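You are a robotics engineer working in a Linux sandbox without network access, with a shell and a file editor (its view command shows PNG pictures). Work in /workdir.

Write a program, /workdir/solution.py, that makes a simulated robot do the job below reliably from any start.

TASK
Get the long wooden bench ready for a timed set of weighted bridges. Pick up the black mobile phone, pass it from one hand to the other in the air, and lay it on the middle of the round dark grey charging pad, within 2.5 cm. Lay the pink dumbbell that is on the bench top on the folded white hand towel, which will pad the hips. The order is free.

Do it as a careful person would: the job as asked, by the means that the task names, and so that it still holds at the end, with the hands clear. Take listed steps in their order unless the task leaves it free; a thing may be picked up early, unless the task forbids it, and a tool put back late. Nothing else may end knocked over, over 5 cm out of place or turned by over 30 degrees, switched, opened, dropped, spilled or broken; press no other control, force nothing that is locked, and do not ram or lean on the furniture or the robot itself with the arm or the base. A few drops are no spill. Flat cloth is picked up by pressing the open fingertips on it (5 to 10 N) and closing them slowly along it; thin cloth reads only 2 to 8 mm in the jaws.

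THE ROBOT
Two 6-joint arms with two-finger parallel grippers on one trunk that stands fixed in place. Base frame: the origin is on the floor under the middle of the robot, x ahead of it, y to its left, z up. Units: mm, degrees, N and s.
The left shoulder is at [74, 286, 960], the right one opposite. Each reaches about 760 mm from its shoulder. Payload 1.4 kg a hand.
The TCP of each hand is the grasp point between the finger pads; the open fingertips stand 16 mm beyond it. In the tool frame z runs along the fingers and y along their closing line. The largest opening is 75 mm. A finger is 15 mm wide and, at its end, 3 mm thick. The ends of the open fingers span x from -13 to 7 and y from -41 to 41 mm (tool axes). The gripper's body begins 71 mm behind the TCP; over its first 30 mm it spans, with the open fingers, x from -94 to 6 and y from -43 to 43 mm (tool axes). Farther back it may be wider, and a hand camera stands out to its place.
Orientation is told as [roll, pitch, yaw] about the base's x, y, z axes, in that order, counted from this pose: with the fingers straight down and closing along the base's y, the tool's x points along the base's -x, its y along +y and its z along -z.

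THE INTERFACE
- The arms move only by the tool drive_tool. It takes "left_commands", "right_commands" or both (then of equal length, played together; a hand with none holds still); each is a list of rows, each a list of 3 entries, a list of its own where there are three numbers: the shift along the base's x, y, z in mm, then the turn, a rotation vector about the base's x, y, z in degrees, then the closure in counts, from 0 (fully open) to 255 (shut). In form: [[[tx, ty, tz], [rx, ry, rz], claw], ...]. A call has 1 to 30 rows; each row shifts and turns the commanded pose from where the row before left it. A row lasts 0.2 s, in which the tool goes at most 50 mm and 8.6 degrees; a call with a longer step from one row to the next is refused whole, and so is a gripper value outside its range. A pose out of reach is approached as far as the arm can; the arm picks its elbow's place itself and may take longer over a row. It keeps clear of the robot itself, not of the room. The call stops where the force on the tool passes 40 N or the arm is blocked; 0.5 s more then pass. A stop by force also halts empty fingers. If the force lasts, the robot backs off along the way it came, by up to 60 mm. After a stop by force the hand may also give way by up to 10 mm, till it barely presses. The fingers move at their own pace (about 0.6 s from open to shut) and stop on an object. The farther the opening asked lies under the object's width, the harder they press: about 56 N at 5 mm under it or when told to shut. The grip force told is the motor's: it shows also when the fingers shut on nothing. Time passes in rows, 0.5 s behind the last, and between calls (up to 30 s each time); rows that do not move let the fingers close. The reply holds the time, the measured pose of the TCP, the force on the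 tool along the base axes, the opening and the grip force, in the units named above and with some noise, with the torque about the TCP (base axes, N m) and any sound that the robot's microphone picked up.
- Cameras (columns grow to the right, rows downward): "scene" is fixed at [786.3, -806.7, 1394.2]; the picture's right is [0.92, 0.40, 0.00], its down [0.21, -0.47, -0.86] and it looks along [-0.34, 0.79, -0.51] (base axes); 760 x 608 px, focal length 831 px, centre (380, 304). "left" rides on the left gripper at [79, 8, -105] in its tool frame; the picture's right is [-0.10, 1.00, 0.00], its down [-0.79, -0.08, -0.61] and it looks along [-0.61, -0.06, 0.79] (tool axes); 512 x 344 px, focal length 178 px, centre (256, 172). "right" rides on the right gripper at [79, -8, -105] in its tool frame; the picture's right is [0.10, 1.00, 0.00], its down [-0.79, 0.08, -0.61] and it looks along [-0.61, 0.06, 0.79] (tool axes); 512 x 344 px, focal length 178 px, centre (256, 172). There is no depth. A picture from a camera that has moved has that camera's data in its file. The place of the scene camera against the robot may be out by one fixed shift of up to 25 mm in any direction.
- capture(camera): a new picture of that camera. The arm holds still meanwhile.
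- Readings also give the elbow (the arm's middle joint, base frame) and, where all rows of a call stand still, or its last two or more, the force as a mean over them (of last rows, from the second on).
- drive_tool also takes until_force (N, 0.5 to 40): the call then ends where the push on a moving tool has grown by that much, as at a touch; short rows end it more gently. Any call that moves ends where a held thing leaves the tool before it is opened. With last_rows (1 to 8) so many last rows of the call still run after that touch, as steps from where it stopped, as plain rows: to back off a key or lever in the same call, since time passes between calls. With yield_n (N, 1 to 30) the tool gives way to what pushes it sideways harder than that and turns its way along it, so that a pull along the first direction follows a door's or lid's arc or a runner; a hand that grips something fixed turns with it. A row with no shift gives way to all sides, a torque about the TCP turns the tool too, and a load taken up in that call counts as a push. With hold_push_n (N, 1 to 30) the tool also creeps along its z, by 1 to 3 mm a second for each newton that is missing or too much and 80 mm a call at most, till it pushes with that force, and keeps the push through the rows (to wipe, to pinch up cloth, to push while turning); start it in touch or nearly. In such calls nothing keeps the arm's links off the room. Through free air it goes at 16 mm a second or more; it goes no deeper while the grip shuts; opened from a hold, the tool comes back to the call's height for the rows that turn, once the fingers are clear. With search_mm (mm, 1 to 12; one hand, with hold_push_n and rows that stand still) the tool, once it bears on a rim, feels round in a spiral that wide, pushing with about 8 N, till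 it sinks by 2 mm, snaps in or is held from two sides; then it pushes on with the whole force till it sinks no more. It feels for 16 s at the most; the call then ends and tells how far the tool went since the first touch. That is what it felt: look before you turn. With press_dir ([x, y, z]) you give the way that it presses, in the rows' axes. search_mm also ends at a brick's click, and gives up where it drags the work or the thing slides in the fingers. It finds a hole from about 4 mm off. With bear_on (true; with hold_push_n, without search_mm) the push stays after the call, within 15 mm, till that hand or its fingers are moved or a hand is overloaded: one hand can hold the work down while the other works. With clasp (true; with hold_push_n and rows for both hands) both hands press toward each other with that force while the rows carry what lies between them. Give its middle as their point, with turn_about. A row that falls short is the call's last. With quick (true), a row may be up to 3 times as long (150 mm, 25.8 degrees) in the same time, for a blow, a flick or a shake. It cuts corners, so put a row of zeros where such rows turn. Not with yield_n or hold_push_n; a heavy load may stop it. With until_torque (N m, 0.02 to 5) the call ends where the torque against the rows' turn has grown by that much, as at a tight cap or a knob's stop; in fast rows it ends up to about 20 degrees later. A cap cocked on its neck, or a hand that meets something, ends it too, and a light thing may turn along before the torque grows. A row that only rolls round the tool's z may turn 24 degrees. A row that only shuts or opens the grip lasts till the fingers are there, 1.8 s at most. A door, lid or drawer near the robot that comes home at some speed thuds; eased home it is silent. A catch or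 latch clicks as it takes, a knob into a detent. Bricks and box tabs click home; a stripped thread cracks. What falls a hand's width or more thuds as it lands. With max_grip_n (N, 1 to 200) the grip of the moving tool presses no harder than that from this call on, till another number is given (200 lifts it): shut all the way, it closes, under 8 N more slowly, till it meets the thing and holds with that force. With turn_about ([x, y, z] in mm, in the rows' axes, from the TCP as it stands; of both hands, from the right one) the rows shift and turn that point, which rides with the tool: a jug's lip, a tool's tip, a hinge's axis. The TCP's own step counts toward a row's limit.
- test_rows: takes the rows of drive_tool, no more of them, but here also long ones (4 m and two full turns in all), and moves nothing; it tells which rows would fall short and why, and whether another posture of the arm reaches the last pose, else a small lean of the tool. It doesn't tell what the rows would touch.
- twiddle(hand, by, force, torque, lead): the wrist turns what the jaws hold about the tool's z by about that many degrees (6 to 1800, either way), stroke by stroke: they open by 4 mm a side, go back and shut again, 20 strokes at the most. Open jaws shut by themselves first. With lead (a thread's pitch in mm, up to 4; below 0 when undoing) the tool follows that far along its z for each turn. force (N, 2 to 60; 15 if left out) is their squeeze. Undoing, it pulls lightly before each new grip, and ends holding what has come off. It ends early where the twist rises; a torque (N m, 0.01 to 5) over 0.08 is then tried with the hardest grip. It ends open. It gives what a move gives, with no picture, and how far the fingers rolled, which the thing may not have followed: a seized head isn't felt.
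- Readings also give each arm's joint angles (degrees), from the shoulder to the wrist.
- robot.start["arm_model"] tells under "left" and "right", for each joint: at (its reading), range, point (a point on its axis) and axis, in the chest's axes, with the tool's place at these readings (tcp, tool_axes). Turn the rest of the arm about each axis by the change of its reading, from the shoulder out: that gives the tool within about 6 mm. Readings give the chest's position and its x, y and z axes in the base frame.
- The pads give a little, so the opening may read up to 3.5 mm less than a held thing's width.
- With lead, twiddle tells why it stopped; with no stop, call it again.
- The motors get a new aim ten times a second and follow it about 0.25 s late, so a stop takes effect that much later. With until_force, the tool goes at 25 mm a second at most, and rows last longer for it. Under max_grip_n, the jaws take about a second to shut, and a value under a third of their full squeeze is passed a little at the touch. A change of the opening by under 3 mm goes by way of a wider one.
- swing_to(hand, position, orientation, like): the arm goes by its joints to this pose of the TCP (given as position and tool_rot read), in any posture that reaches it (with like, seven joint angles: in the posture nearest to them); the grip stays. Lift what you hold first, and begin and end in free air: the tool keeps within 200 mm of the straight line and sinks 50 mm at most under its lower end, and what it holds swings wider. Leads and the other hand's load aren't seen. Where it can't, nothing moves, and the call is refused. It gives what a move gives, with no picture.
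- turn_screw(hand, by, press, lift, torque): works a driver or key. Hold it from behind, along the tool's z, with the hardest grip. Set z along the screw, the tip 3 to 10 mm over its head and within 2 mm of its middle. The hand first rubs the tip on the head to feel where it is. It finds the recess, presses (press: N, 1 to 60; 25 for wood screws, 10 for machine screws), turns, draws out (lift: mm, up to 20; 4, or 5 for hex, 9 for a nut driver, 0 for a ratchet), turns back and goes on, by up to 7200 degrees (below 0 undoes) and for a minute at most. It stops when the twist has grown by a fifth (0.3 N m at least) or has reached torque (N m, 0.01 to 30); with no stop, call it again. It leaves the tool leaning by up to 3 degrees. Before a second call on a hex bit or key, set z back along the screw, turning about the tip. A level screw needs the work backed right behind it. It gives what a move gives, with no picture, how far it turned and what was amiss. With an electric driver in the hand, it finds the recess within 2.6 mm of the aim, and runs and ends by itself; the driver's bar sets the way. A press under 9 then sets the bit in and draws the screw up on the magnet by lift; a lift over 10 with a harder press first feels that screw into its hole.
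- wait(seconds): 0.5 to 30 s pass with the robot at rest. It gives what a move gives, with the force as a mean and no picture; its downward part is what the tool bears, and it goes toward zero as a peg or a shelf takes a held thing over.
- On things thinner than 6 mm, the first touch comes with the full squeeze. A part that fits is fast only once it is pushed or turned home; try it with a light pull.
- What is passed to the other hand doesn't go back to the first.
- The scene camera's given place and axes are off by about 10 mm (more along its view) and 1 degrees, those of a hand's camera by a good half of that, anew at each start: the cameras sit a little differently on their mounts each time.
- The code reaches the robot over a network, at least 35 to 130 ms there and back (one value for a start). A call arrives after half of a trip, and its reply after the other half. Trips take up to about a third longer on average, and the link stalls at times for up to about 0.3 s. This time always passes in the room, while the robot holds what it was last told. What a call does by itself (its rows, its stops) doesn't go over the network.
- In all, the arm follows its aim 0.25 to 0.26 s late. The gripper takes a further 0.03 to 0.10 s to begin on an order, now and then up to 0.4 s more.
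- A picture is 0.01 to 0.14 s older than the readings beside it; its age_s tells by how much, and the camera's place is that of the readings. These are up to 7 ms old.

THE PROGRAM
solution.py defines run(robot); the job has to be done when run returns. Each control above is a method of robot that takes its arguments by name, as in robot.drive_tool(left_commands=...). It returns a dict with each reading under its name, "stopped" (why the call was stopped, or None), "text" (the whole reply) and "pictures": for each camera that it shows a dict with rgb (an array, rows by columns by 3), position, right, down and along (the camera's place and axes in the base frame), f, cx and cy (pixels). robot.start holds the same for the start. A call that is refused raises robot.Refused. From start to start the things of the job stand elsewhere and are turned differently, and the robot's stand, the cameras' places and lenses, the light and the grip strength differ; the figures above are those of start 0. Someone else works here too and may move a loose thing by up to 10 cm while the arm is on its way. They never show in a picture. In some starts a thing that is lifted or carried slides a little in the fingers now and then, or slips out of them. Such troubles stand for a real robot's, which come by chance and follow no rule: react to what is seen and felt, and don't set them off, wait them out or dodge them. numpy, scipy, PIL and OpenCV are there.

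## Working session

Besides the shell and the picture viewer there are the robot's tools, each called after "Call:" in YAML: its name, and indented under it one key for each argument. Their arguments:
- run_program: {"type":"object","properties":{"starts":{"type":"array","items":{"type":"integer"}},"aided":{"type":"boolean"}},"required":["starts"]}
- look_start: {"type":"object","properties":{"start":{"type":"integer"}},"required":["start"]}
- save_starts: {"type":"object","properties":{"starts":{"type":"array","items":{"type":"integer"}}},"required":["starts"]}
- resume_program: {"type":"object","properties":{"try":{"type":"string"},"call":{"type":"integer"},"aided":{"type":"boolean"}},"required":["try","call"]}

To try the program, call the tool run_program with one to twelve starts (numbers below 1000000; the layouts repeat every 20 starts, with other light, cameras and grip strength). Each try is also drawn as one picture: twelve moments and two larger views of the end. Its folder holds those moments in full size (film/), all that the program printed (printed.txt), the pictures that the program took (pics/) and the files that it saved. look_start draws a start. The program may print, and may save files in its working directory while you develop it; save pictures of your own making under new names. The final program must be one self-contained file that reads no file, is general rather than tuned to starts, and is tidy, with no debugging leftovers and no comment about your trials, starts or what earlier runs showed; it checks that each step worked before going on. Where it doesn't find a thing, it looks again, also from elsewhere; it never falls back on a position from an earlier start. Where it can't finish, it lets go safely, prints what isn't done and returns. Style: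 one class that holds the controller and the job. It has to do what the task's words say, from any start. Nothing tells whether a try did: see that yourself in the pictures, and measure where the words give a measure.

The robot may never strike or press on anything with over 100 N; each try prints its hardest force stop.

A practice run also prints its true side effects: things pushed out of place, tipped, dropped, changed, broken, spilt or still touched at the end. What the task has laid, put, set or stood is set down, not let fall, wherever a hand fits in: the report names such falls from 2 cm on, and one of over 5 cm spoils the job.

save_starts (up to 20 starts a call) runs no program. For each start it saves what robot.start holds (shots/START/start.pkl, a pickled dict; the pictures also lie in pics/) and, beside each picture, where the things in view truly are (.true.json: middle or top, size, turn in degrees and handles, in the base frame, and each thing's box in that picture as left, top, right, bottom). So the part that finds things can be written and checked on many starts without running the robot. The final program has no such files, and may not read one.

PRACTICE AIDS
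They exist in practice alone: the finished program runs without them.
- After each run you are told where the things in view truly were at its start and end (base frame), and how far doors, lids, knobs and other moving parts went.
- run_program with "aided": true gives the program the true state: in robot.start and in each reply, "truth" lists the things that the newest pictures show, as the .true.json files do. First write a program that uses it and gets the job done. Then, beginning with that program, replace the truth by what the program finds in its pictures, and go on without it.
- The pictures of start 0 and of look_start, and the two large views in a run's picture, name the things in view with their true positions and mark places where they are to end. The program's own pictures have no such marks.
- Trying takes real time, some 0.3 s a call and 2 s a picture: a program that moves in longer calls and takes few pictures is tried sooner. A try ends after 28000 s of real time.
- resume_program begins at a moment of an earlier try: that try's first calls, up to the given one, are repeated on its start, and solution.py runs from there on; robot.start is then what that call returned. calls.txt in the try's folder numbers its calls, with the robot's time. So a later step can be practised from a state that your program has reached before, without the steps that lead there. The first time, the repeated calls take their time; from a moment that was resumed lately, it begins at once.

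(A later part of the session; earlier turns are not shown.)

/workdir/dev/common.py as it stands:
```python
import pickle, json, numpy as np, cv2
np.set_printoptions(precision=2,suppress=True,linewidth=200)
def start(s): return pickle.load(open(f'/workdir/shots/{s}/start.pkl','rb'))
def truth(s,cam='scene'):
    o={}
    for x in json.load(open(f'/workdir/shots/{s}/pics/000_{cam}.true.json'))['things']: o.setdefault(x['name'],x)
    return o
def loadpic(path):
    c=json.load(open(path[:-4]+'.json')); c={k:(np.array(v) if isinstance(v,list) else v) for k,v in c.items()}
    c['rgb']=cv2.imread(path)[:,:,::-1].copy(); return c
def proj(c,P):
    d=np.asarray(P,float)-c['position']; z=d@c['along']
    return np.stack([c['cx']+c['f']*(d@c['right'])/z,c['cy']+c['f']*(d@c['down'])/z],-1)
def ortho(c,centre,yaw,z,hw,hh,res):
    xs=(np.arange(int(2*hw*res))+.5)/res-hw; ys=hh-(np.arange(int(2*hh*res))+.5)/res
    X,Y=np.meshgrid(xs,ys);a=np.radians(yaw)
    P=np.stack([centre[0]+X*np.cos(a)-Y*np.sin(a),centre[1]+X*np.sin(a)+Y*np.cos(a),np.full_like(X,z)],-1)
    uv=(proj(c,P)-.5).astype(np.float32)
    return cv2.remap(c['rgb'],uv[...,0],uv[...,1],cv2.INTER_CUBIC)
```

```bash
cd /workdir/dev; sed -n 421,900p p4.py
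```

```text
                self.settle(hand, thing @ nudged(aim, 11 * UP), (4, 1.4, 4), tries=3)
            self.settle(hand, thing @ aim, 0.5 * within, tries=3)
            seen = self.see(hand, name, thing, spread)
            if name == "dumbbell":
                seen = make_pose(seen[:3, 3], yaw_of(seen))
            jump, thing = np.linalg.norm(seen[:3, 3] - thing[:3, 3]), seen
            if jump > 22:
                raise RuntimeError(f"the {name} has moved")
            error = np.abs(step_between(np.linalg.inv(thing) @ self.tool(hand), aim))
            if np.all(np.r_[error[:3] / within, error[3:] / 2.5] < 1 + 0.08 * misses):
                stage += 1
                continue
            misses += 1
            if misses > 7:
                raise RuntimeError(f"the {hand} hand does not get into line with the {name}")
            if not stand_off.any():  # the fingertips may be in touch, so they are lined up higher
                stage -= 1
        return thing

    def close_on(self, hand, name, thing):
        self.set_claw(hand, SHUT)
        if not self.grips(hand, name):
            self.set_claw(hand, OPEN)
            raise RuntimeError(f"the {hand} hand missed the {name}")
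        self.held[hand] = name, np.linalg.inv(self.tool(hand)) @ thing
        self.aims[hand] = self.tool(hand)

    def check_hold(self, hand):
        """Makes sure that the hand still has its load; returns the hand's pose in the load's frame."""
        name, in_hand = self.held[hand]
        if not self.grips(hand, name):
            raise RuntimeError(f"the {name} has slipped out of the {hand} hand")
        if name == "phone":
            seen = self.see(hand, name, self.tool(hand) @ in_hand, HELD_SPREAD)
            self.held[hand] = name, np.linalg.inv(self.tool(hand)) @ seen
        return np.linalg.inv(self.held[hand][1])

    def pick_up(self, name, planner):
        """Plans, looks at the thing from above, plans anew with that, and lifts it. Returns the plan."""
        plan = planner()
        for look in range(4):
            if plan is None:
                raise RuntimeError(f"no hand can get at the {name}")
            log("plan", name, round(plan[0], 1), plan[1], describe(plan[3]))  # DEV
            _, hand, pose, grasp = plan[:4]
            self.attempt = hand, pose @ grasp
            self.park(OTHER[hand])
            self.travel(hand, pose @ nudged(grasp, STAND_OFFS[name][0][0]))
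            seen = self.see(hand, name, pose)
            if look == 0:
                self.scene_survey(names={name})
            self.align(name, seen, 25 if look else 70)
            if look and distance(seen, pose) < 10:
                break
            plan = planner()
        else:
            raise RuntimeError(f"the {name} does not lie still")
        if name == "dumbbell":
            seen = make_pose(seen[:3, 3], yaw_of(seen))
        seen = self.home_in(hand, name, seen, grasp)
        if name == "dumbbell":
            self.settle(hand, seen @ grasp, (3, 3, 2.5), tries=3, speed=12)
        self.close_on(hand, name, seen)
        self.attempt = None
        self.align(name, seen, 25)
        self.take_load(hand, WEIGHTS[name])
        self.rise(hand, CARRY_Z[name] + grasp[2, 3], speed=10)
        self.check_hold(hand)
        return plan

    def set_down(self, hand, goal):
        """Carries the load over the goal, lowers it until it rests, lets go and lifts the hand clear."""
        name = self.held[hand][0]
        self.travel(hand, make_pose([*goal[:2, 3], CARRY_Z[name]], yaw_of(goal)) @ np.linalg.inv(self.held[hand][1]))
        grasp = self.check_hold(hand)
        self.settle(hand, nudged(goal, 22 * UP) @ grasp, (5, 5, 5), tries=2, speed=10)
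        self.touch_down(hand, (goal @ grasp)[2, 3] - 35, 5.0)
        self.let_go(hand)
        self.rise(hand, BENCH_Z + 130, speed=12)

    # ------------------------------------------------------------ the dumbbell

    def dumbbell_step(self):
        """True if the dumbbell lies on the towel; otherwise moves it there, or nearer."""
        self.survey({"dumbbell", "towel"})
        ends = carry(np.linalg.inv(self.things["towel"]) @ self.things["dumbbell"], np.vstack(DUMBBELL[1:]))
        on_towel = np.all(np.abs(ends[:, :2]) < TOWEL[0][-1, :2])
        if on_towel and (distance(self.things["dumbbell"], self.things["towel"]) < TOWEL_TOLERANCE
                         or self.plan_dumbbell() is None):
            return True
        _, hand, _, grasp = self.pick_up("dumbbell", self.plan_dumbbell)
        self.set_down(hand, self.plan_dumbbell_drop(hand, grasp)[1])
        return False

    # ------------------------------------------------------------ the phone

    def plan_phone(self):
        """(cost, hand, pose, grasp, next): next is "lay", "pass", or a pose on the bench to shift the phone to."""
        layings = {hand: self.laying_options(hand, 0) for hand in ([self.receiver] if self.receiver else SIDE)}
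        layings = {hand: options for hand, options in layings.items() if options}
        if self.receiver in layings:
            plan = cheapest((*option, "lay") for option in self.pick_options(self.receiver, "phone", layings[self.receiver]))
            plan = plan or self.plan_shift([self.receiver], self.receiver, layings[self.receiver])
            if plan:
                return plan
        plans = []
        for taker in sorted(layings, key=lambda hand: cheapest(layings[hand])[0]):
            laying_cost, taking = cheapest(layings[taker])
            for cost, giver, pose, grasp in self.pick_options(OTHER[taker], "phone", giving_grasps()):
                meeting = self.plan_meeting(giver, grasp, taking)
                if meeting:
                    plans.append((cost + laying_cost + meeting[0], giver, pose, grasp, "pass"))
                    break
        for taker in layings:
            least = cheapest(layings[taker])[0] + SHIFT_COST
            if not plans or cheapest(plans)[0] > least:
                shift = self.plan_shift([OTHER[taker], taker], OTHER[taker], giving_grasps())
                plans += [(shift[0] + least, *shift[1:])] if shift else []
        return cheapest(plans)

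    def pass_phone(self, giver):
        taker = OTHER[giver]
        giving = np.linalg.inv(self.held[giver][1])
        choice = cheapest(self.laying_options(taker, 3))
        meeting = choice and self.plan_meeting(giver, giving, choice[1])
        if not meeting:
            raise RuntimeError("the hands can't meet")
        (_, pose, turn), taking = meeting, choice[1]
        log("meeting", round(meeting[0], 1), pose[:3, 3], yaw_of(pose), describe(taking))  # DEV
        self.travel(giver, pose @ giving)
        giving = self.check_hold(giver)
        expected = self.tool(giver) @ self.held[giver][1] @ turn
        gap = carry(turn @ giving, HAND_POINTS)[:, 0].min() - carry(taking, HAND_POINTS)[:, 0].max()
        log("gap", gap)  # DEV
        if gap < 4:
            raise RuntimeError("the phone has slid, and the other hand has no room")
        self.travel(taker, expected @ nudged(taking, STAND_OFFS["phone"][0][0]))
        seen = self.home_in(taker, "phone", self.see(taker, "phone", expected, HELD_SPREAD), taking, HELD_SPREAD)
        self.close_on(taker, "phone", seen)
        self.let_go(giver)
        away = -self.tool(giver)[:3, 2] + UP
        self.follow(giver, [nudged(self.tool(giver), 30 * away)], 10)
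        self.check_hold(taker)
        self.receiver = taker
        self.park(giver)

    def see_pad(self, hand, expected):
        """The poses of the pad and of the hand in the held phone's frame, both from one picture."""
        if not self.grips(hand, "phone"):
            raise RuntimeError(f"the phone has slipped out of the {hand} hand")
        view = self.hand_view(hand)
        phone = self.tool(hand) @ self.held[hand][1]
        seen = find_phone(view, phone, HELD_SPREAD)
        log_seen(self, hand, "phone", seen)  # DEV
        if seen is not None:
            phone = facing(seen, phone)
            self.held[hand] = "phone", np.linalg.inv(self.tool(hand)) @ phone
        blank_body(view, phone, PHONE[0])
        pad = find_solid(view, "pad", expected, 170, HAND_SPREAD)
        log_seen(self, hand, "pad", pad)  # DEV
        return None if pad is None else pad @ make_pose(yaw=-yaw_of(pad)), np.linalg.inv(self.held[hand][1])

    def lay_phone(self, hand):
        pad, grasp = self.things["pad"], np.linalg.inv(self.held[hand][1])
        stand_offs = [(-40, 0, 80), (-15, 0, 58), (-4, 0, 36)]
        stage = 0
        for _ in range(10):
            plan = self.plan_laying(hand, grasp, pad)
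            if plan is None:
                raise RuntimeError(f"the {hand} hand can't get the phone onto the pad")
            log("laying", round(plan[0], 1), plan[1][:3, 3], euler(plan[1]), spare_reach(hand, pad @ plan[1] @ grasp))  # DEV
            if stage == len(stand_offs):
                break
            hover = pad @ plan[1] @ nudged(grasp, stand_offs[stage])
            if stage == 0:
                self.travel(hand, hover)
            self.settle(hand, hover, (5, 5, 5), tries=2, speed=12)
            seen, grasp = self.see_pad(hand, pad)
            if seen is None:
                self.travel(hand, pad @ plan[1] @ nudged(grasp, (-110, 0, 85)))
                if not self.scene_survey(names={"pad"}):
                    raise RuntimeError("the pad is not to be seen")
                pad, stage = self.things["pad"], 0
                continue
            stage = stage + 1 if distance(seen, pad) < (12 if stage else 25) else 0
            pad = seen
            self.align("pad", pad, 35)
        else:
            raise RuntimeError("the pad does not lie still")
        goal = pad @ plan[1]
        self.settle(hand, nudged(goal, 9 * UP) @ grasp, (3, 3, 3), tries=3, speed=10)
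        if np.linalg.norm((self.tool(hand) @ np.linalg.inv(grasp) - goal)[:3, 3]) > 25:
            raise RuntimeError(f"the {hand} hand does not get down to the pad")
        self.touch_down(hand, (goal @ grasp)[2, 3] - 8, 3.0)
        self.let_go(hand)
        self.rise(hand, BENCH_Z + 100, speed=10)

    def phone_step(self):
        """True if the phone has been passed and lies on the pad; otherwise does the next thing toward that."""
        self.survey({"phone", "pad"})
        if self.receiver and distance(self.things["phone"], self.things["pad"]) < PAD_TOLERANCE:
            return True
        _, hand, _, _, then = self.pick_up("phone", self.plan_phone)
        if not isinstance(then, str):
            self.set_down(hand, then)
            return False
        if then == "pass":
            self.pass_phone(hand)
        self.lay_phone(self.receiver)
        return False

    # ------------------------------------------------------------ the whole

    def make_safe(self):
        """Gets the empty hands clear, and sets down on a free spot whatever is still held."""
        for hand in sorted(SIDE, key=lambda hand: hand in self.held and self.grips(hand, self.held[hand][0])):
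            if hand in self.held and self.grips(hand, self.held[hand][0]):
                name, in_hand = self.held[hand]
                now, grasp = self.tool(hand) @ in_hand, np.linalg.inv(in_hand)
                goals = [make_pose(place, yaw_of(now) + turn) for turn in range(-90, 91, 30)
                         for place in self.free_spots(name) + [self.things[name][:3, 3]]]
                plan = cheapest((pose_cost(hand, [goal @ grasp], self.obstacles(name)) + 0.01 * distance(goal, now),
                                 goal) for goal in goals)
                self.set_down(hand, plan[1] if plan else facing(self.things[name], now))
            else:
                self.let_go(hand)
                self.rise(hand, BENCH_Z + 130, speed=10)
            self.park(hand)

    def clear_up(self):
        for _ in range(4):
            try:
                return self.make_safe()
            except (RuntimeError, self.robot.Refused) as trouble:
                print(f"Trouble while clearing up: {trouble}.")

    def repeat(self, step):
        """Takes the step until it finds its work done; False if it never does."""
        for _ in range(8):
            self.attempt = None
            try:
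                if step():
                    return True
            except (RuntimeError, self.robot.Refused) as trouble:
                print(f"Trouble: {trouble}.")
                self.failed_attempts += [self.attempt] if self.attempt else []
                self.clear_up()
        return False

    def run(self):
        self.scene_survey(self.robot.start["pictures"]["scene"])
        steps = {"the dumbbell is not on the towel": self.dumbbell_step,
                 "the phone is not passed and laid on the pad": self.phone_step}
        for _ in range(2):  # the second round makes sure that both still hold
            undone = [lack for lack, step in steps.items() if not self.repeat(step)]
        if undone:
            self.clear_up()
        print("Not done: " + "; ".join(undone) + "." if undone else "Done.")


def run(robot):
    start_log()  # DEV
    BenchJob(robot).run()
```

```bash
cd /workdir/dev; cat fake.py; cat pdev.py; cat build.sh; cat test_scene.py; cat res.py
```

```text
"""A kinematic stand-in for the robot, with true poses in place of pictures: tests planning and recovery."""
import sys,time,io,contextlib
from common import truth
import sol
from sol import *
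inv=np.linalg.inv
class Refused(Exception): pass
class Fake:
    Refused=Refused
    def __init__(s,layout,seed,slips=None):
        s.rng=r=np.random.default_rng(seed);t=truth(layout);yaw=t['charging pad']['yaw'];s.T={}
        for n,k in [('towel','hand towel'),('pad','charging pad'),('phone','mobile phone'),('dumbbell','dumbbell')]:
            p=t[k].get('centre') or t[k]['top'];s.T[n]=make_pose([*p[:2],REST_Z[n]],t[k].get('yaw',yaw))
        s.timer=(s.T['pad']@make_pose((15,-240,34)),(42,92,39))
        s.cmd={'left':tool_pose((268,58,996)),'right':tool_pose((240,-488,994))};s.meas={h:p.copy() for h,p in s.cmd.items()};s.free={h:p[:3,3].copy() for h,p in s.cmd.items()}
        s.err={h:(np.clip(r.normal(0,2.8,3),-6,6),np.clip(r.normal(0,.8,3),-1.5,1.5)) for h in SIDE};s.scene=np.r_[r.normal(0,15,2),0]
        s.claw={h:0 for h in SIDE};s.hold={};s.time=0;s.events=[];s.gap={};s.short=0;s.passed=[];s.calls=0
        s.slips=r.integers(0,3) if slips is None else slips;s.moves=r.integers(0,2)
        s.start=s.reply(None,'');s.start['pictures']={k:k for k in('left','right','scene')}
    def true(s,h,pose=None):
        pose=s.meas[h] if pose is None else pose
        w=make_pose((0,0,-200));p=pose@w@nudged(np.eye(4),np.r_[0,0,0,s.err[h][0]])@inv(w)
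        b=make_pose(arm_base(h));return b@nudged(np.eye(4),np.r_[0,0,0,s.err[h][1]])@inv(b)@p
    def support(s,pts,skip=()):
        z=np.full(len(pts),BENCH_Z)
        for n in('towel','pad','phone'):
            if n in skip: continue
            l=carry(inv(s.T[n]),pts)
            inside=np.hypot(l[:,0],l[:,1])<54 if n=='pad' else np.all(np.abs(l[:,:2])<({'towel':(125,215),'phone':(67,33.5)}[n]),1)
            z[inside]=np.maximum(z[inside],s.T[n][2,3]+(9 if n=='towel' else 5))
        return z
    def body(s,n): return box(np.linspace(-67,67,12),(-33,0,33),(-5,)) if n=='phone' else box((-70,70),(-15,15),(-30,))
    def drop(s,n,why):
        p=s.T[n];q=make_pose(p[:3,3],yaw_of(p))
        if why=='slip': q=q@make_pose((s.rng.normal(0,22),s.rng.normal(0,10),0),s.rng.normal(0,18))
        z=s.support(carry(q,s.body(n)),('phone',));c=s.support(q[None,:3,3],('phone',))[0]
        q[2,3]=(z.max() if c>BENCH_Z else (z.max()+2*BENCH_Z)/3)+(5 if n=='phone' else 30)
        if why=='slip' or p[2,3]-q[2,3]>14: s.events.append(f'{why}:{n}:{p[2,3]-q[2,3]:.0f}')
        s.T[n]=q
    def reply(s,stopped,text):
        r={'stopped':stopped,'text':text,'time_s':s.time,'pictures':{k:k for k in('left','right','scene')}}
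        for h,p in s.meas.items():
            r[h+'_position']=p[:3,3].round(1).tolist();r[h+'_tool_rot']=euler(p@FINGERS_DOWN).tolist();r[h+'_force']=[0,0,0]
            r[h+'_width']=75 if not s.claw[h] else {'phone':66,'dumbbell':33}[s.hold[h][0]] if h in s.hold else 0;r[h+'_grasp_force']=50*bool(s.claw[h])
            r[h+'_elbow']=(arm_base(h)+.35*(p[:3,3]-arm_base(h))+200*UP).tolist()
        if text: r[text]=''
        return r
    def capture(s,camera): return s.reply(None,'')
    def note(s,k,v): s.gap[k]=min(s.gap.get(k,99),v)
    def drive_tool(s,**kw):
        (key,rows),=kw.items();h=key.split('_')[0];s.calls+=1;s.time+=.6
        if any(np.linalg.norm(a)>50 or np.linalg.norm(b)>8.6 for a,b,c in rows): raise Refused('long step')
        for a,b,claw in rows:
            s.time+=.2;new=nudged(s.cmd[h],np.r_[a,b]);st,j=spare_reach(h,new)
            if st<-1 or j<-.5: s.short+=1;return s.reply(None,f'out of reach {st:.0f} {j:.0f}')
            s.cmd[h]=new;name=s.hold.get(h,(None,))[0]
            s.free[h]=np.clip(s.free[h],new[:3,3]-[2.5,2,5],new[:3,3]+[2.5,2,5]);m=new.copy();m[:3,3]=s.free[h]-(18 if name=='dumbbell' else 4 if name else 0)*UP
            t=s.true(h,m);tips=carry(t,HAND_POINTS[:4]);air=('phone',) if any(v[0]=='phone' for v in s.hold.values()) or s.claw[h] else ()
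            old=carry(s.true(h),HAND_POINTS[:4])
            sup=s.support(tips*[1,1,1],air+(('towel',) if name=='dumbbell' else ()));sup=np.where(sup>old[:,2]+1,BENCH_Z,sup);lack=(sup-tips[:,2]).max()
            if name and OTHER[h] not in s.hold:
                pts=carry(t@s.hold[h][1],s.body(name));lack=max(lack,(s.support(pts,('phone',))-pts[:,2]).max())
            m[2,3]+=max(lack,0);s.note('press',-max(lack,0));s.meas[h]=m;t=s.true(h)
            if name and OTHER[h] not in s.hold: s.T[name]=t@s.hold[h][1]
            pts=carry(t,HAND_POINTS);allp=np.vstack([pts]+([carry(s.T[name],box_of(name))] if name else []))
            s.note('timer',clearance(allp,[s.timer]));s.note('robot',clearance(allp,[(p,np.array(k)-12) for p,k in ROBOT_BOXES]));s.note('bench',pts[12:,2].min()-BENCH_Z)
            s.note('towel',clearance(pts[12:],[(s.T['towel'],(125,215,11))]))
            if name!='dumbbell': s.note('dumbbell',clearance(allp[12:],[(s.T['dumbbell'],(89,35,30))]))
            o=s.true(OTHER[h]);s.note('hands',clearance(pts,[(o@make_pose((-44,0,-130)),(50,55,70)),(o@make_pose((86,0,-114)),(15,20,15)),(o@make_pose((-5,0,-20)),(12,45,36))]))
            if claw and not s.claw[h]:
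                for n in('phone','dumbbell'):
                    l=inv(s.T[n])@t;tip=carry(l,HAND_POINTS[:4])[:,2].min()
                    if (abs(l[1,3])<5 and abs(l[0,3])<64 and -15<tip<1 if n=='phone' else abs(l[0,3])<30 and abs(l[1,3])<18 and tip<0 and abs(l[2,3])<25) and abs(l[1,1])>.98: s.hold[h]=(n,inv(l))
            if not claw and h in s.hold:
                n=s.hold.pop(h)[0]
                if OTHER[h] in s.hold: s.passed.append(h[0]+'>')
                else: s.drop(n,'fall');s.passed+=[h[0]+'.'] if n=='phone' else []
            s.claw[h]=claw
            if s.slips and name=='phone' and h in s.hold and len(s.hold)==1 and s.T[name][2,3]>840 and s.rng.random()<.022:
                s.slips-=1;del s.hold[h];s.drop(name,'slip');s.passed.append(h[0]+'!');return s.reply('the held thing left the tool','')
            if s.moves and not s.hold and s.rng.random()<.004:
                n=min(('phone','dumbbell'),key=lambda n:distance(s.T[n],t));q=nudged(s.T[n],np.r_[s.rng.uniform(-70,70,2),0,0,0,s.rng.normal(0,15)])
                if q[2,3]<REST_Z[n]+1 and t[2,3]>880 and q[0,3]>280 and clearance(carry(q,box(np.linspace(-1,1,5)*HALF_SIZES[n][0],(-35,35),(0,))),[(s.T[k],HALF_SIZES[k]) for k in s.T if k!=n]+[s.timer])>10: s.T[n]=q;s.moves=0;s.events.append('moved:'+n)
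        return s.reply(None,'')
def rig(F):
    def look(view,n):
        h=view['hand'];p=s=F.T[n]
        if h=='scene': return nudged(make_pose(p[:3,3],yaw_of(p)),F.scene+view['pose'][:3,3]-[786,-807,1394]+F.rng.normal(0,1.5,3))
        p=F.meas[h]@inv(F.true(h))@p;l=carry(inv(view['pose']),p[:3,3])
        if l[2]<20 or abs(l[0]/l[2])>1.3 or abs(l[1]/l[2])>.9: return None
        return nudged(p,np.r_[F.rng.normal(0,.4,3),F.rng.normal(0,.3,3)])
    sol.make_view=lambda pic,pose=None:{'hand':pic,'pose':make_pose((786,-807,1394)) if pose is None else pose}
    sol.blank_body=sol.blank_out=lambda *a,**k:None;sol.project=lambda *a:None
    sol.find_phone=lambda v,e,sp:look(v,'phone');sol.find_solid=lambda v,n,e,r,sp:look(v,n);sol.find_towel=lambda v,n,r:look(v,'towel')
    BenchJob.calibrate=lambda *a:None;sol.DEBUG[:]=[('',0,0,0,np.zeros(3))]
def trial(a):
    layout,seed=a;F=Fake(layout,seed);rig(F);sol.LOG[0]=open(f'/workdir/out/fake/{layout}_{seed}.txt','w');msg=[]
    sol.print=lambda *a,**k:(print(*a,file=sol.LOG[0]),msg.append(a[0]) if 'file' not in k else 0)
    t0=time.time();BenchJob(F).run();sol.LOG[0].close()
    d,e=distance(F.T['phone'],F.T['pad']),distance(F.T['dumbbell'],F.T['towel'])
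    ok=d<25 and e<60 and any('>' in p for p in F.passed)
    msg=[m.replace('Trouble: ','')[:50] for m in msg if 'left the tool' not in m and m!='Done.']
    near={k:round(v) for k,v in F.gap.items() if v<{'press':-22,'towel':-2,'hands':2}.get(k,4)}
    return ok,bool(msg or near or F.short>2 or d>15 or any('fall' in x for x in F.events)),f'{layout}_{seed} {"ok" if ok else "FAIL"} {d:.0f} {e:.0f} {"".join(F.passed)} t={F.time:.0f} short={F.short} {near or ""} {" ".join(F.events)} {sorted(set(msg)) or ""}{len(msg) or ""}'
if __name__=='__main__':
    import os,multiprocessing as mp;os.makedirs('/workdir/out/fake',exist_ok=True)
    jobs=[tuple(map(int,a.split('_'))) for a in sys.argv[1:]] if '_' in sys.argv[1] else [(k%20,k) for k in range(int(sys.argv[1]),int(sys.argv[2]))]
    n=0
    for ok,odd,line in mp.Pool(2).imap(trial,jobs):
        n+=ok
        if odd or not ok or len(jobs)<6: print(line,flush=True)
    print(n,'of',len(jobs))


# DEV-BEGIN
import sys
np.set_printoptions(precision=1, suppress=True, linewidth=250)
LOG = [sys.stdout]
PICS = [0]
def start_log():
    import builtins
    LOG[0] = open("log.txt", "w", buffering=1)
    plain = builtins.print
    def both(*a, **k):
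        plain(*a, **k)
        if "file" not in k: plain("##", *a, file=LOG[0])
    globals()["print"] = both
def log(*a): print(*a, file=LOG[0])
def euler(pose): return Rotation.from_matrix(pose[:3, :3]).as_euler("xyz", True)
def describe(grasp): return np.r_[grasp[:3, 3], euler(grasp @ FINGERS_DOWN)]
def log_move(r, h, step):
    extra = [f"{k}: {r[k]}" for k in r if not k.startswith(("left_", "right_", "chest", "time", "text", "pictures", "stopped", "truth")) and "joints allow" not in k]
    log(f"  {r['time_s']:.1f} {h[0]}", step.round(), "at", np.array(r[h + "_position"]), np.array(r[h + "_tool_rot"]).round(), "F", np.array(r[h + "_force"]).round(), "w", r[h + "_width"], r[h + "_grasp_force"], r["stopped"] or "", *extra)
def log_seen(job, hand, name, pose):
    if pose is None: log(f"seen #{PICS[0]}", hand, name, None, DEBUG[-4:] if name != "phone" else ""); return
    log(f"seen #{PICS[0]}", hand[0], name, np.r_[pose[:3, 3], euler(pose)], "tool in it", describe(np.linalg.inv(pose) @ job.tool(hand)), max(DEBUG[-4:], key=lambda d: np.allclose(d[4], pose[:3, 3], atol=1))[1:3] if name != "phone" else "")
# DEV-END
#!/bin/bash
cd /workdir/dev
cat p1.py p2.py p3.py p4.py pdev.py > sol.py
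if [ "$1" = final ]; then cat p1.py p2.py p3.py p4.py | grep -v "# DEV" > ../solution.py; else cp sol.py ../solution.py; fi
python3 -m py_compile ../solution.py && rm -rf ../__pycache__
import sys,time
from replay import *
import sol
K={'towel':'hand towel','pad':'charging pad','phone':'mobile phone','dumbbell':'dumbbell'}
ims=[];E=[]
for s in map(int,sys.argv[1:] or range(40)):
    t=truth(s);st=start(s);j=BenchJob.__new__(BenchJob);j.things={};j.first_places={};j.scene_shift=np.zeros(3)
    sol.LOG[0]=open('/dev/null','w')
    t0=time.time();j.scene_survey(st['pictures']['scene'])
    e={n:(j.things[n][:2,3]-np.array(t[k].get('centre') or t[k]['top'])[:2]) if n in j.things else np.full(2,np.nan) for n,k in K.items()}
    E.append([e[n]-e['pad'] for n in ('towel','phone','dumbbell')])
    print(s,'pad',e['pad'].round(),'towel-pad',E[-1][0].round(),'phone-pad',E[-1][1].round(),'db-pad',E[-1][2].round(),'yaw',round(wrap(2*(yaw_of(j.things['towel'])-t['charging pad']['yaw']))/2,1),f'{time.time()-t0:.1f}s')
    v=make_view(st['pictures']['scene'])
    ims.append(overlay(v,st['pictures']['scene'],[(j.things['towel'],TOWEL,(0,255,0))],1,(380,260),str(s)))
print(np.nanmean(E,0),np.nanstd(E,0))
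sheet(ims[:20],5)
import sys,glob,re,os
for f in sorted(glob.glob(f'/workdir/runs/{sys.argv[1]}*'),key=lambda f:int(f.split('start')[-1])):
    L=open(f+'/log.txt').read().split('\n')
    print(os.path.basename(f),'|'.join(l[3:] for l in L if l.startswith('##')), '| reach:',sum('out of reach' in l for l in L),'| last',[l for l in L if l.startswith('found')][-1][:120])
```

```bash
cd /workdir; ls runs | tail -30; ls out/fake; for f in 2_2 10_10; do echo == $f; grep -v '^  *move\|^move' out/fake/$f.txt | cut -c1-200 | tail -40; done
```

```text
002_start0
004_start0
005_start0
006_start0
007_start0
008_start1
008_start2
008_start3
008_start4
009_start10
009_start5
009_start6
009_start7
009_start8
009_start9
010_start11
010_start12
010_start13
010_start14
010_start6
011_start13
011_start15
011_start16
011_start17
011_start18
011_start19
0_0.txt
10_10.txt
11_11.txt
12_12.txt
13_13.txt
14_14.txt
15_15.txt
16_16.txt
17_17.txt
18_18.txt
19_19.txt
1_1.txt
2_2.txt
3_3.txt
4_4.txt
5_5.txt
6_6.txt
7_7.txt
8_8.txt
9_9.txt
== 2_2
found #63 phone [557. -21. 785. 117.] dumbbell [570. 220. 830. 107.] pad [641. -80. 785.   0.] towel [570. 223. 791.   0.]
Trouble: no hand can get at the phone.
  122.6 l [0. 0. 0. 0. 0. 0.] at [245.7 496.6 985. ] [ -0. -10.  48.] F [0 0 0] w 75 0 
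  123.6 r [0. 0. 0. 0. 0. 0.] at [ 240.6 -500.6  985. ] [  0. -10. -48.] F [0 0 0] w 75 0 
found #64 phone [560. -23. 785. 117.] dumbbell [571. 220. 830. 107.] pad [641. -75. 785.   0.] towel [572. 222. 791.   0.]
found #65 phone [558. -20. 785. 117.] dumbbell [575. 220. 830. 107.] pad [641. -80. 785.   0.] towel [570. 221. 791.   0.]
Trouble: no hand can get at the phone.
  124.6 l [0. 0. 0. 0. 0. 0.] at [245.7 496.6 985. ] [ -0. -10.  48.] F [0 0 0] w 75 0 
  125.6 r [0. 0. 0. 0. 0. 0.] at [ 240.6 -500.6  985. ] [  0. -10. -48.] F [0 0 0] w 75 0 
found #66 phone [558. -22. 785. 117.] dumbbell [576. 210. 830. 107.] pad [640. -78. 785.   0.] towel [568. 222. 791.   0.]
Trouble: no hand can get at the phone.
  126.6 l [0. 0. 0. 0. 0. 0.] at [245.7 496.6 985. ] [ -0. -10.  48.] F [0 0 0] w 75 0 
  127.6 r [0. 0. 0. 0. 0. 0.] at [ 240.6 -500.6  985. ] [  0. -10. -48.] F [0 0 0] w 75 0 
found #67 phone [558. -20. 785. 117.] dumbbell [572. 217. 830. 107.] pad [642. -81. 785.   0.] towel [571. 225. 791.   0.]
Trouble: no hand can get at the phone.
  128.6 l [0. 0. 0. 0. 0. 0.] at [245.7 496.6 985. ] [ -0. -10.  48.] F [0 0 0] w 75 0 
  129.6 r [0. 0. 0. 0. 0. 0.] at [ 240.6 -500.6  985. ] [  0. -10. -48.] F [0 0 0] w 75 0 
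found #68 phone [557. -20. 785. 117.] dumbbell [574. 222. 830. 107.] pad [639. -81. 785.   0.] towel [568. 226. 791.   0.]
Trouble: no hand can get at the phone.
  130.6 l [0. 0. 0. 0. 0. 0.] at [245.7 496.6 985. ] [ -0. -10.  48.] F [0 0 0] w 75 0 
  131.6 r [0. 0. 0. 0. 0. 0.] at [ 240.6 -500.6  985. ] [  0. -10. -48.] F [0 0 0] w 75 0 
found #69 phone [555. -18. 785. 117.] dumbbell [572. 219. 830. 107.] pad [639. -81. 785.   0.] towel [570. 219. 791.   0.]
Trouble: no hand can get at the phone.
  132.6 l [0. 0. 0. 0. 0. 0.] at [245.7 496.6 985. ] [ -0. -10.  48.] F [0 0 0] w 75 0 
  133.6 r [0. 0. 0. 0. 0. 0.] at [ 240.6 -500.6  985. ] [  0. -10. -48.] F [0 0 0] w 75 0 
found #70 phone [558. -22. 785. 117.] dumbbell [573. 216. 830. 107.] pad [642. -80. 785.   0.] towel [571. 219. 791.   0.]
Trouble: no hand can get at the phone.
  134.6 l [0. 0. 0. 0. 0. 0.] at [245.7 496.6 985. ] [ -0. -10.  48.] F [0 0 0] w 75 0 
  135.6 r [0. 0. 0. 0. 0. 0.] at [ 240.6 -500.6  985. ] [  0. -10. -48.] F [0 0 0] w 75 0 
found #71 phone [555. -22. 785. 117.] dumbbell [572. 226. 830. 107.] pad [639. -79. 785.   0.] towel [570. 222. 791.   0.]
Trouble: no hand can get at the phone.
  136.6 l [0. 0. 0. 0. 0. 0.] at [245.7 496.6 985. ] [ -0. -10.  48.] F [0 0 0] w 75 0 
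  137.6 r [0. 0. 0. 0. 0. 0.] at [ 240.6 -500.6  985. ] [  0. -10. -48.] F [0 0 0] w 75 0 
found #72 phone [560. -21. 785. 117.] dumbbell [573. 225. 830. 107.] pad [640. -83. 785.   0.] towel [569. 218. 791.   0.]
Trouble: no hand can get at the phone.
  138.6 l [0. 0. 0. 0. 0. 0.] at [245.7 496.6 985. ] [ -0. -10.  48.] F [0 0 0] w 75 0 
  139.6 r [0. 0. 0. 0. 0. 0.] at [ 240.6 -500.6  985. ] [  0. -10. -48.] F [0 0 0] w 75 0 
  140.6 l [0. 0. 0. 0. 0. 0.] at [245.7 496.6 985. ] [ -0. -10.  48.] F [0 0 0] w 75 0 
  141.6 r [0. 0. 0. 0. 0. 0.] at [ 240.6 -500.6  985. ] [  0. -10. -48.] F [0 0 0] w 75 0 
Not done: the phone is not passed and laid on the pad.
== 10_10
found #259 phone [ 574.   49.  785. -178.] dumbbell [558. 310. 830.   3.] pad [634.  -9. 785.   0.] towel [564. 288. 791.   0.]
Trouble: no hand can get at the phone.
  108.2 l [0. 0. 0. 0. 0. 0.] at [245.5 500.7 985. ] [ -0. -10.  48.] F [0 0 0] w 75 0 
  109.2 r [0. 0. 0. 0. 0. 0.] at [ 245.6 -500.7  985. ] [ -0. -10. -48.] F [0 0 0] w 75 0 
found #260 phone [ 572.   51.  785. -178.] dumbbell [553. 311. 830.   3.] pad [632. -13. 785.   0.] towel [563. 289. 791.   0.]
found #261 phone [ 571.   49.  785. -178.] dumbbell [559. 313. 830.   3.] pad [634. -13. 785.   0.] towel [565. 284. 791.   0.]
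Trouble: no hand can get at the phone.
  110.2 l [0. 0. 0. 0. 0. 0.] at [245.5 500.7 985. ] [ -0. -10.  48.] F [0 0 0] w 75 0 
  111.2 r [0. 0. 0. 0. 0. 0.] at [ 245.6 -500.7  985. ] [ -0. -10. -48.] F [0 0 0] w 75 0 
found #262 phone [ 572.   50.  785. -178.] dumbbell [557. 312. 830.   3.] pad [634.  -8. 785.   0.] towel [562. 292. 791.   0.]
Trouble: no hand can get at the phone.
  112.2 l [0. 0. 0. 0. 0. 0.] at [245.5 500.7 985. ] [ -0. -10.  48.] F [0 0 0] w 75 0 
  113.2 r [0. 0. 0. 0. 0. 0.] at [ 245.6 -500.7  985. ] [ -0. -10. -48.] F [0 0 0] w 75 0 
found #263 phone [ 570.   45.  785. -178.] dumbbell [558. 308. 830.   3.] pad [630.  -7. 785.   0.] towel [565. 289. 791.   0.]
Trouble: no hand can get at the phone.
  114.2 l [0. 0. 0. 0. 0. 0.] at [245.5 500.7 985. ] [ -0. -10.  48.] F [0 0 0] w 75 0 
  115.2 r [0. 0. 0. 0. 0. 0.] at [ 245.6 -500.7  985. ] [ -0. -10. -48.] F [0 0 0] w 75 0 
found #264 phone [ 574.   50.  785. -178.] dumbbell [560. 310. 830.   3.] pad [632.  -9. 785.   0.] towel [564. 288. 791.   0.]
Trouble: no hand can get at the phone.
  116.2 l [0. 0. 0. 0. 0. 0.] at [245.5 500.7 985. ] [ -0. -10.  48.] F [0 0 0] w 75 0 
  117.2 r [0. 0. 0. 0. 0. 0.] at [ 245.6 -500.7  985. ] [ -0. -10. -48.] F [0 0 0] w 75 0 
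found #265 phone [ 574.   49.  785. -178.] dumbbell [556. 310. 830.   3.] pad [633.  -7. 785.   0.] towel [562. 291. 791.   0.]
Trouble: no hand can get at the phone.
  118.2 l [0. 0. 0. 0. 0. 0.] at [245.5 500.7 985. ] [ -0. -10.  48.] F [0 0 0] w 75 0 
  119.2 r [0. 0. 0. 0. 0. 0.] at [ 245.6 -500.7  985. ] [ -0. -10. -48.] F [0 0 0] w 75 0 
found #266 phone [ 570.   50.  785. -178.] dumbbell [557. 310. 830.   3.] pad [632.  -7. 785.   0.] towel [563. 288. 791.   0.]
Trouble: no hand can get at the phone.
  120.2 l [0. 0. 0. 0. 0. 0.] at [245.5 500.7 985. ] [ -0. -10.  48.] F [0 0 0] w 75 0 
  121.2 r [0. 0. 0. 0. 0. 0.] at [ 245.6 -500.7  985. ] [ -0. -10. -48.] F [0 0 0] w 75 0 
found #267 phone [ 572.   50.  785. -178.] dumbbell [558. 311. 830.   3.] pad [630.  -8. 785.   0.] towel [564. 288. 791.   0.]
Trouble: no hand can get at the phone.
  122.2 l [0. 0. 0. 0. 0. 0.] at [245.5 500.7 985. ] [ -0. -10.  48.] F [0 0 0] w 75 0 
  123.2 r [0. 0. 0. 0. 0. 0.] at [ 245.6 -500.7  985. ] [ -0. -10. -48.] F [0 0 0] w 75 0 
found #268 phone [ 576.   47.  785. -178.] dumbbell [555. 311. 830.   3.] pad [632. -13. 785.   0.] towel [562. 290. 791.   0.]
Trouble: no hand can get at the phone.
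  124.2 l [0. 0. 0. 0. 0. 0.] at [245.5 500.7 985. ] [ -0. -10.  48.] F [0 0 0] w 75 0 
  125.2 r [0. 0. 0. 0. 0. 0.] at [ 245.6 -500.7  985. ] [ -0. -10. -48.] F [0 0 0] w 75 0 
  126.2 l [0. 0. 0. 0. 0. 0.] at [245.5 500.7 985. ] [ -0. -10.  48.] F [0 0 0] w 75 0 
  127.2 r [0. 0. 0. 0. 0. 0.] at [ 245.6 -500.7  985. ] [ -0. -10. -48.] F [0 0 0] w 75 0 
Not done: the phone is not passed and laid on the pad.
```

```bash
cd /workdir/dev; ./build.sh; export OMP_NUM_THREADS=1; python3 - <<'E'
from common import truth
for s in range(20):
    t=truth(s)
    print(s,*[f"{k.split()[-1]} {[round(x) for x in (v.get('centre') or v.get('top'))[:2]]} {v.get('yaw')}" for k,v in t.items() if k!='bench'])
E
```

```text
0 phone [443, -282] 0.0 pad [630, -80] 0.0 dumbbell [335, -137] -110.0 towel [560, 220] None key [496, -296] None key [496, -268] None plunger [610, -530] None trainer [610, -530] 0.0 drawer [503, 100] None drawer [503, -430] None dial [640, -370] None
1 phone [451, -234] 0.0 pad [580, -80] 0.0 dumbbell [373, -88] 177.0 towel [510, 220] None plunger [560, -530] None trainer [560, -530] 0.0 dial [590, -370] None drawer [453, 100] None key [504, -248] None drawer [453, -430] None key [585, -312] None key [504, -220] None timer [595, -320] -90.0 key [585, -262] None
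2 phone [550, -182] 0.0 pad [630, -80] 0.0 dumbbell [355, 37] 62.0 towel [560, 220] None plunger [610, -530] None trainer [610, -530] 0.0 drawer [503, 100] None dial [640, -370] None drawer [503, -430] None key [635, -312] None timer [645, -320] -90.0 key [635, -262] None
3 phone [442, -162] 0.0 pad [630, -30] 0.0 dumbbell [376, -19] -156.0 towel [560, 270] None plunger [610, -480] None trainer [610, -480] 0.0 key [495, -148] None key [495, -176] None dial [640, -320] None drawer [503, -380] None
4 phone [392, -205] 0.0 pad [630, 20] 0.0 dumbbell [424, 24] 25.0 towel [560, 320] None key [445, -219] None key [445, -191] None plunger [610, -430] None trainer [610, -430] 0.0 drawer [503, 200] None dial [640, -270] None drawer [503, -330] None
5 phone [349, -167] 0.0 pad [630, -80] 0.0 dumbbell [514, -114] 98.0 towel [560, 220] None key [402, -153] None key [402, -181] None key [635, -262] None key [635, -312] None timer [645, -320] -90.0 drawer [503, 100] None
6 phone [307, -198] 0.0 pad [580, -30] 0.0 dumbbell [406, -8] -10.0 towel [510, 270] None key [360, -212] None plunger [560, -480] None key [360, -184] None trainer [560, -480] 0.0 drawer [453, 150] None dial [590, -320] None key [585, -262] None drawer [453, -380] None timer [595, -270] -90.0 key [585, -212] None
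7 phone [419, 57] 45.0 pad [502, 318] 45.0 dumbbell [279, 199] 137.0 towel [240, 481] None drawer [285, 356] None key [447, 104] None key [466, 84] None key [634, 193] None
8 phone [294, -104] 0.0 pad [580, -30] 0.0 dumbbell [329, 55] 100.0 towel [510, 270] None key [347, -90] None key [347, -118] None drawer [453, 150] None key [585, -212] None key [585, -262] None timer [595, -270] -90.0 dial [590, -320] None
9 phone [436, -231] 0.0 pad [630, -80] 0.0 dumbbell [433, -55] -7.0 towel [560, 220] None key [489, -245] None plunger [610, -530] None drawer [503, 100] None key [489, -217] None trainer [610, -530] 0.0 dial [640, -370] None drawer [503, -430] None key [635, -312] None
10 phone [494, -138] 0.0 pad [630, -30] 0.0 dumbbell [357, -11] -80.0 towel [560, 270] None plunger [610, -480] None trainer [610, -480] 0.0 drawer [503, 150] None dial [640, -320] None drawer [503, -380] None key [547, -124] None key [635, -262] None
11 phone [442, -318] 0.0 pad [630, -130] 0.0 dumbbell [429, -214] -177.0 towel [560, 170] None key [495, -304] None key [495, -332] None key [635, -312] None key [635, -362] None timer [645, -370] -90.0 dial [640, -420] None drawer [503, 50] None
12 phone [488, -214] 0.0 pad [630, -80] 0.0 dumbbell [361, -100] 158.0 towel [560, 220] None drawer [503, 100] None plunger [610, -530] None trainer [610, -530] 0.0 dial [640, -370] None drawer [503, -430] None key [541, -228] None key [541, -200] None
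13 phone [315, -245] 0.0 pad [580, -30] 0.0 dumbbell [290, 49] 110.0 towel [510, 270] None key [368, -231] None key [368, -259] None drawer [453, 150] None key [585, -212] None key [585, -262] None timer [595, -270] -90.0 dial [590, -320] None
14 phone [459, -220] 0.0 pad [630, -80] 0.0 dumbbell [465, -88] -22.0 towel [560, 220] None plunger [610, -530] None drawer [503, 100] None key [512, -206] None trainer [610, -530] 0.0 key [512, -234] None dial [640, -370] None
15 phone [360, -171] 0.0 pad [630, -30] 0.0 dumbbell [438, -53] -171.0 towel [560, 270] None key [413, -157] None key [413, -185] None key [635, -212] None key [635, -262] None dial [640, -320] None drawer [503, 150] None timer [645, -270] -90.0
16 phone [422, -222] 0.0 pad [630, -80] 0.0 dumbbell [460, -74] -21.0 towel [560, 220] None key [475, -208] None key [475, -236] None key [635, -262] None drawer [503, 100] None key [635, -312] None timer [645, -320] -90.0 dial [640, -370] None
17 phone [434, 235] 45.0 pad [537, 424] 45.0 dumbbell [313, 250] -132.0 towel [275, 587] None key [461, 282] None key [481, 262] None drawer [320, 462] None
18 phone [434, -217] 0.0 pad [630, -80] 0.0 dumbbell [328, -30] 108.0 towel [560, 220] None plunger [610, -530] None drawer [503, 100] None key [487, -231] None trainer [610, -530] 0.0 key [487, -203] None dial [640, -370] None drawer [503, -430] None key [635, -312] None
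19 phone [324, -176] 0.0 pad [580, -80] 0.0 dumbbell [369, -59] -5.0 towel [510, 220] None key [377, -162] None key [377, -190] None drawer [453, 100] None key [585, -262] None key [585, -312] None
```

Call:
run_program:
  starts: [15,18,23,30]

```text
start 15: the program ran to its end; ended at 217 s after 127 calls; force stops 0; side effects: none; picture: runs/012_start15/film.png
truly, at the start (base frame, mm): mobile phone middle [360.0, -171.0, 785.0], turned 0.0 degrees; charging pad top [630.0, -30.0, 790.0], turned 0.0 degrees; dumbbell middle [438.0, -53.0, 810.0], turned -171.0 degrees; hand towel middle [560.0, 270.0, 791.0]; phone reset key middle [413.0, -157.0, 790.0], slid to -0.0 (shut 0.0, open 1.0); phone start key middle [413.0, -185.0, 790.0], slid to -0.0 (shut 0.0, open 1.0); timer start key middle [635.0, -212.0, 844.0], slid to -0.0 (shut 0.0, open 2.0); timer reset key middle [635.0, -262.0, 844.0], slid to -0.0 (shut 0.0, open 2.0); charging pad middle [630.0, -30.0, 785.0], turned 0.0 degrees; timer dial middle [640.0, -320.0, 855.0], turned to -0.0 degrees (shut -45.0, open 45.0); left bench drawer middle [503.0, 150.0, 649.0], slid to 0.0 (shut 0.0, open 360.0); interval timer middle [645.0, -270.0, 811.0], turned -90.0 degrees
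truly, at the end (base frame, mm): mobile phone middle [636.0, -36.0, 795.0], turned 149.0 degrees; charging pad top [630.0, -30.0, 790.0], turned 0.0 degrees; dumbbell middle [549.0, 269.0, 823.0], turned 118.0 degrees; hand towel middle [562.0, 268.0, 791.0]; trainer plunger middle [610.0, -480.0, 833.0], slid to -0.0 (shut 0.0, open 15.0); finger press trainer middle [610.0, -480.0, 797.0], turned 0.0 degrees; middle bench drawer middle [503.0, -380.0, 649.0], slid to 0.0 (shut 0.0, open 360.0); timer dial middle [640.0, -320.0, 855.0], turned to -0.0 degrees (shut -45.0, open 45.0)
truly, parts that move: phone reset key slides from 0 (shut) to 1 (open) mm: -0 at the start, -0 to -0 on the way, -0 at the end; phone start key slides from 0 (shut) to 1 (open) mm: -0 at the start, -0 to -0 on the way, -0 at the end; timer start key slides from 0 (shut) to 2 (open) mm: -0 at the start, -0 to -0 on the way, -0 at the end; timer reset key slides from 0 (shut) to 2 (open) mm: -0 at the start, -0 to -0 on the way, -0 at the end; timer dial turns from -45 (shut) to 45 (open) degrees: -0 at the start, -0 to -0 on the way, -0 at the end; left bench drawer slides from 0 (shut) to 360 (open) mm: 0 at the start, 0 to 0 on the way, 0 at the end; trainer plunger slides from 0 (shut) to 15 (open) mm: -0 at the start, -0 to -0 on the way, -0 at the end; middle bench drawer slides from 0 (shut) to 360 (open) mm: 0 at the start, 0 to 0 on the way, 0 at the end
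Trouble: the dumbbell has slipped out of the left hand.
Done.

start 18: the program ran to its end; ended at 242 s after 141 calls; force stops 0; side effects: none; picture: runs/012_start18/film.png
truly, at the start (base frame, mm): mobile phone middle [434.0, -217.0, 785.0], turned 0.0 degrees; charging pad top [630.0, -80.0, 790.0], turned 0.0 degrees; dumbbell middle [328.0, -30.0, 810.0], turned 108.0 degrees; hand towel middle [560.0, 220.0, 791.0]; trainer plunger middle [610.0, -530.0, 833.0], slid to -0.0 (shut 0.0, open 15.0); left bench drawer middle [503.0, 100.0, 649.0], slid to 0.0 (shut 0.0, open 360.0); phone start key middle [487.0, -231.0, 790.0], slid to -0.0 (shut 0.0, open 1.0); finger press trainer middle [610.0, -530.0, 797.0], turned 0.0 degrees; phone reset key middle [487.0, -203.0, 790.0], slid to -0.0 (shut 0.0, open 1.0); timer dial middle [640.0, -370.0, 855.0], turned to -0.0 degrees (shut -45.0, open 45.0); middle bench drawer middle [503.0, -430.0, 649.0], slid to 0.0 (shut 0.0, open 360.0); charging pad middle [630.0, -80.0, 785.0], turned 0.0 degrees; timer reset key middle [635.0, -312.0, 844.0], slid to -0.0 (shut 0.0, open 2.0)
truly, at the end (base frame, mm): mobile phone middle [633.0, -81.0, 795.0], turned 164.0 degrees; charging pad top [630.0, -80.0, 790.0], turned 0.0 degrees; dumbbell middle [561.0, 231.0, 824.0], turned 178.0 degrees; hand towel middle [560.0, 220.0, 791.0]; trainer plunger middle [610.0, -530.0, 833.0], slid to -0.0 (shut 0.0, open 15.0); finger press trainer middle [610.0, -530.0, 797.0], turned 0.0 degrees; middle bench drawer middle [503.0, -430.0, 649.0], slid to 0.0 (shut 0.0, open 360.0)
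truly, parts that move: trainer plunger slides from 0 (shut) to 15 (open) mm: -0 at the start, -0 to -0 on the way, -0 at the end; left bench drawer slides from 0 (shut) to 360 (open) mm: 0 at the start, 0 to 0 on the way, 0 at the end; phone start key slides from 0 (shut) to 1 (open) mm: -0 at the start, -0 to -0 on the way, -0 at the end; phone reset key slides from 0 (shut) to 1 (open) mm: -0 at the start, -0 to -0 on the way, -0 at the end; timer dial turns from -45 (shut) to 45 (open) degrees: -0 at the start, -0 to -0 on the way, -0 at the end; middle bench drawer slides from 0 (shut) to 360 (open) mm: 0 at the start, 0 to 0 on the way, 0 at the end; timer reset key slides from 0 (shut) to 2 (open) mm: -0 at the start, -0 to -0 on the way, -0 at the end; timer start key slides from 0 (shut) to 2 (open) mm: -0 at the start, -0 to -0 on the way, -0 at the end
Trouble: the phone has moved.
Trouble: the left hand was stopped: stopped in row 10 (left hand): the held thing left the tool; the commanded pose is now the measured one.
Done.

start 23: the program ran to its end; ended at 160 s after 94 calls; force stops 0; side effects: none; picture: runs/012_start23/film.png
truly, at the start (base frame, mm): mobile phone middle [442.0, -162.0, 785.0], turned 0.0 degrees; charging pad top [630.0, -30.0, 790.0], turned 0.0 degrees; dumbbell middle [376.0, -19.0, 810.0], turned -156.0 degrees; hand towel middle [560.0, 270.0, 791.0]; trainer plunger middle [610.0, -480.0, 833.0], slid to -0.0 (shut 0.0, open 15.0); phone reset key middle [495.0, -148.0, 790.0], slid to -0.0 (shut 0.0, open 1.0); left bench drawer middle [503.0, 150.0, 649.0], slid to 0.0 (shut 0.0, open 360.0); finger press trainer middle [610.0, -480.0, 797.0], turned 0.0 degrees; phone start key middle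 [495.0, -176.0, 790.0], slid to -0.0 (shut 0.0, open 1.0); charging pad middle [630.0, -30.0, 785.0], turned 0.0 degrees; timer dial middle [640.0, -320.0, 855.0], turned to -0.0 degrees (shut -45.0, open 45.0); middle bench drawer middle [503.0, -380.0, 649.0], slid to 0.0 (shut 0.0, open 360.0)
truly, at the end (base frame, mm): mobile phone middle [633.0, -30.0, 795.0], turned 156.0 degrees; charging pad top [630.0, -30.0, 790.0], turned 0.0 degrees; dumbbell middle [564.0, 266.0, 823.0], turned -103.0 degrees; hand towel middle [560.0, 270.0, 791.0]; trainer plunger middle [610.0, -480.0, 833.0], slid to -0.0 (shut 0.0, open 15.0); finger press trainer middle [610.0, -480.0, 797.0], turned 0.0 degrees
truly, parts that move: trainer plunger slides from 0 (shut) to 15 (open) mm: -0 at the start, -0 to -0 on the way, -0 at the end; phone reset key slides from 0 (shut) to 1 (open) mm: -0 at the start, -0 to -0 on the way, -0 at the end; left bench drawer slides from 0 (shut) to 360 (open) mm: 0 at the start, 0 to 0 on the way, 0 at the end; phone start key slides from 0 (shut) to 1 (open) mm: -0 at the start, -0 to -0 on the way, -0 at the end; timer dial turns from -45 (shut) to 45 (open) degrees: -0 at the start, -0 to -0 on the way, -0 at the end; middle bench drawer slides from 0 (shut) to 360 (open) mm: 0 at the start, 0 to 0 on the way, 0 at the end; timer start key slides from 0 (shut) to 2 (open) mm: -0 at the start, -0 to -0 on the way, -0 at the end; timer reset key slides from 0 (shut) to 2 (open) mm: -0 at the start, -0 to -0 on the way, -0 at the end
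Done.

start 30: the program ran to its end; ended at 165 s after 103 calls; force stops 0; side effects: none; picture: runs/012_start30/film.png
truly, at the start (base frame, mm): mobile phone middle [494.0, -138.0, 785.0], turned 0.0 degrees; charging pad top [630.0, -30.0, 790.0], turned 0.0 degrees; dumbbell middle [357.0, -11.0, 810.0], turned -80.0 degrees; hand towel middle [560.0, 270.0, 791.0]; trainer plunger middle [610.0, -480.0, 833.0], slid to -0.0 (shut 0.0, open 15.0); finger press trainer middle [610.0, -480.0, 797.0], turned 0.0 degrees; left bench drawer middle [503.0, 150.0, 649.0], slid to 0.0 (shut 0.0, open 360.0); timer dial middle [640.0, -320.0, 855.0], turned to -0.0 degrees (shut -45.0, open 45.0); middle bench drawer middle [503.0, -380.0, 649.0], slid to 0.0 (shut 0.0, open 360.0); timer reset key middle [635.0, -262.0, 844.0], slid to -0.0 (shut 0.0, open 2.0); phone reset key middle [547.0, -124.0, 790.0], slid to -0.0 (shut 0.0, open 1.0)
truly, at the end (base frame, mm): mobile phone middle [624.0, -27.0, 795.0], turned 162.0 degrees; charging pad top [630.0, -30.0, 790.0], turned 0.0 degrees; dumbbell middle [564.0, 256.0, 823.0], turned 2.0 degrees; hand towel middle [560.0, 270.0, 791.0]; trainer plunger middle [610.0, -480.0, 833.0], slid to -0.0 (shut 0.0, open 15.0); finger press trainer middle [610.0, -480.0, 797.0], turned 0.0 degrees; middle bench drawer middle [503.0, -380.0, 649.0], slid to 0.0 (shut 0.0, open 360.0)
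truly, parts that move: trainer plunger slides from 0 (shut) to 15 (open) mm: -0 at the start, -0 to -0 on the way, -0 at the end; left bench drawer slides from 0 (shut) to 360 (open) mm: 0 at the start, 0 to 0 on the way, 0 at the end; timer dial turns from -45 (shut) to 45 (open) degrees: -0 at the start, -0 to -0 on the way, -0 at the end; middle bench drawer slides from 0 (shut) to 360 (open) mm: 0 at the start, 0 to 0 on the way, 0 at the end; timer reset key slides from 0 (shut) to 2 (open) mm: -0 at the start, -0 to -0 on the way, -0 at the end; phone reset key slides from 0 (shut) to 1 (open) mm: -0 at the start, -0 to -0 on the way, -0 at the end; phone start key slides from 0 (shut) to 1 (open) mm: -0 at the start, -0 to -0 on the way, -0 at the end; timer start key slides from 0 (shut) to 2 (open) mm: -0 at the start, -0 to -0 on the way, -0 at the end
Done.
```

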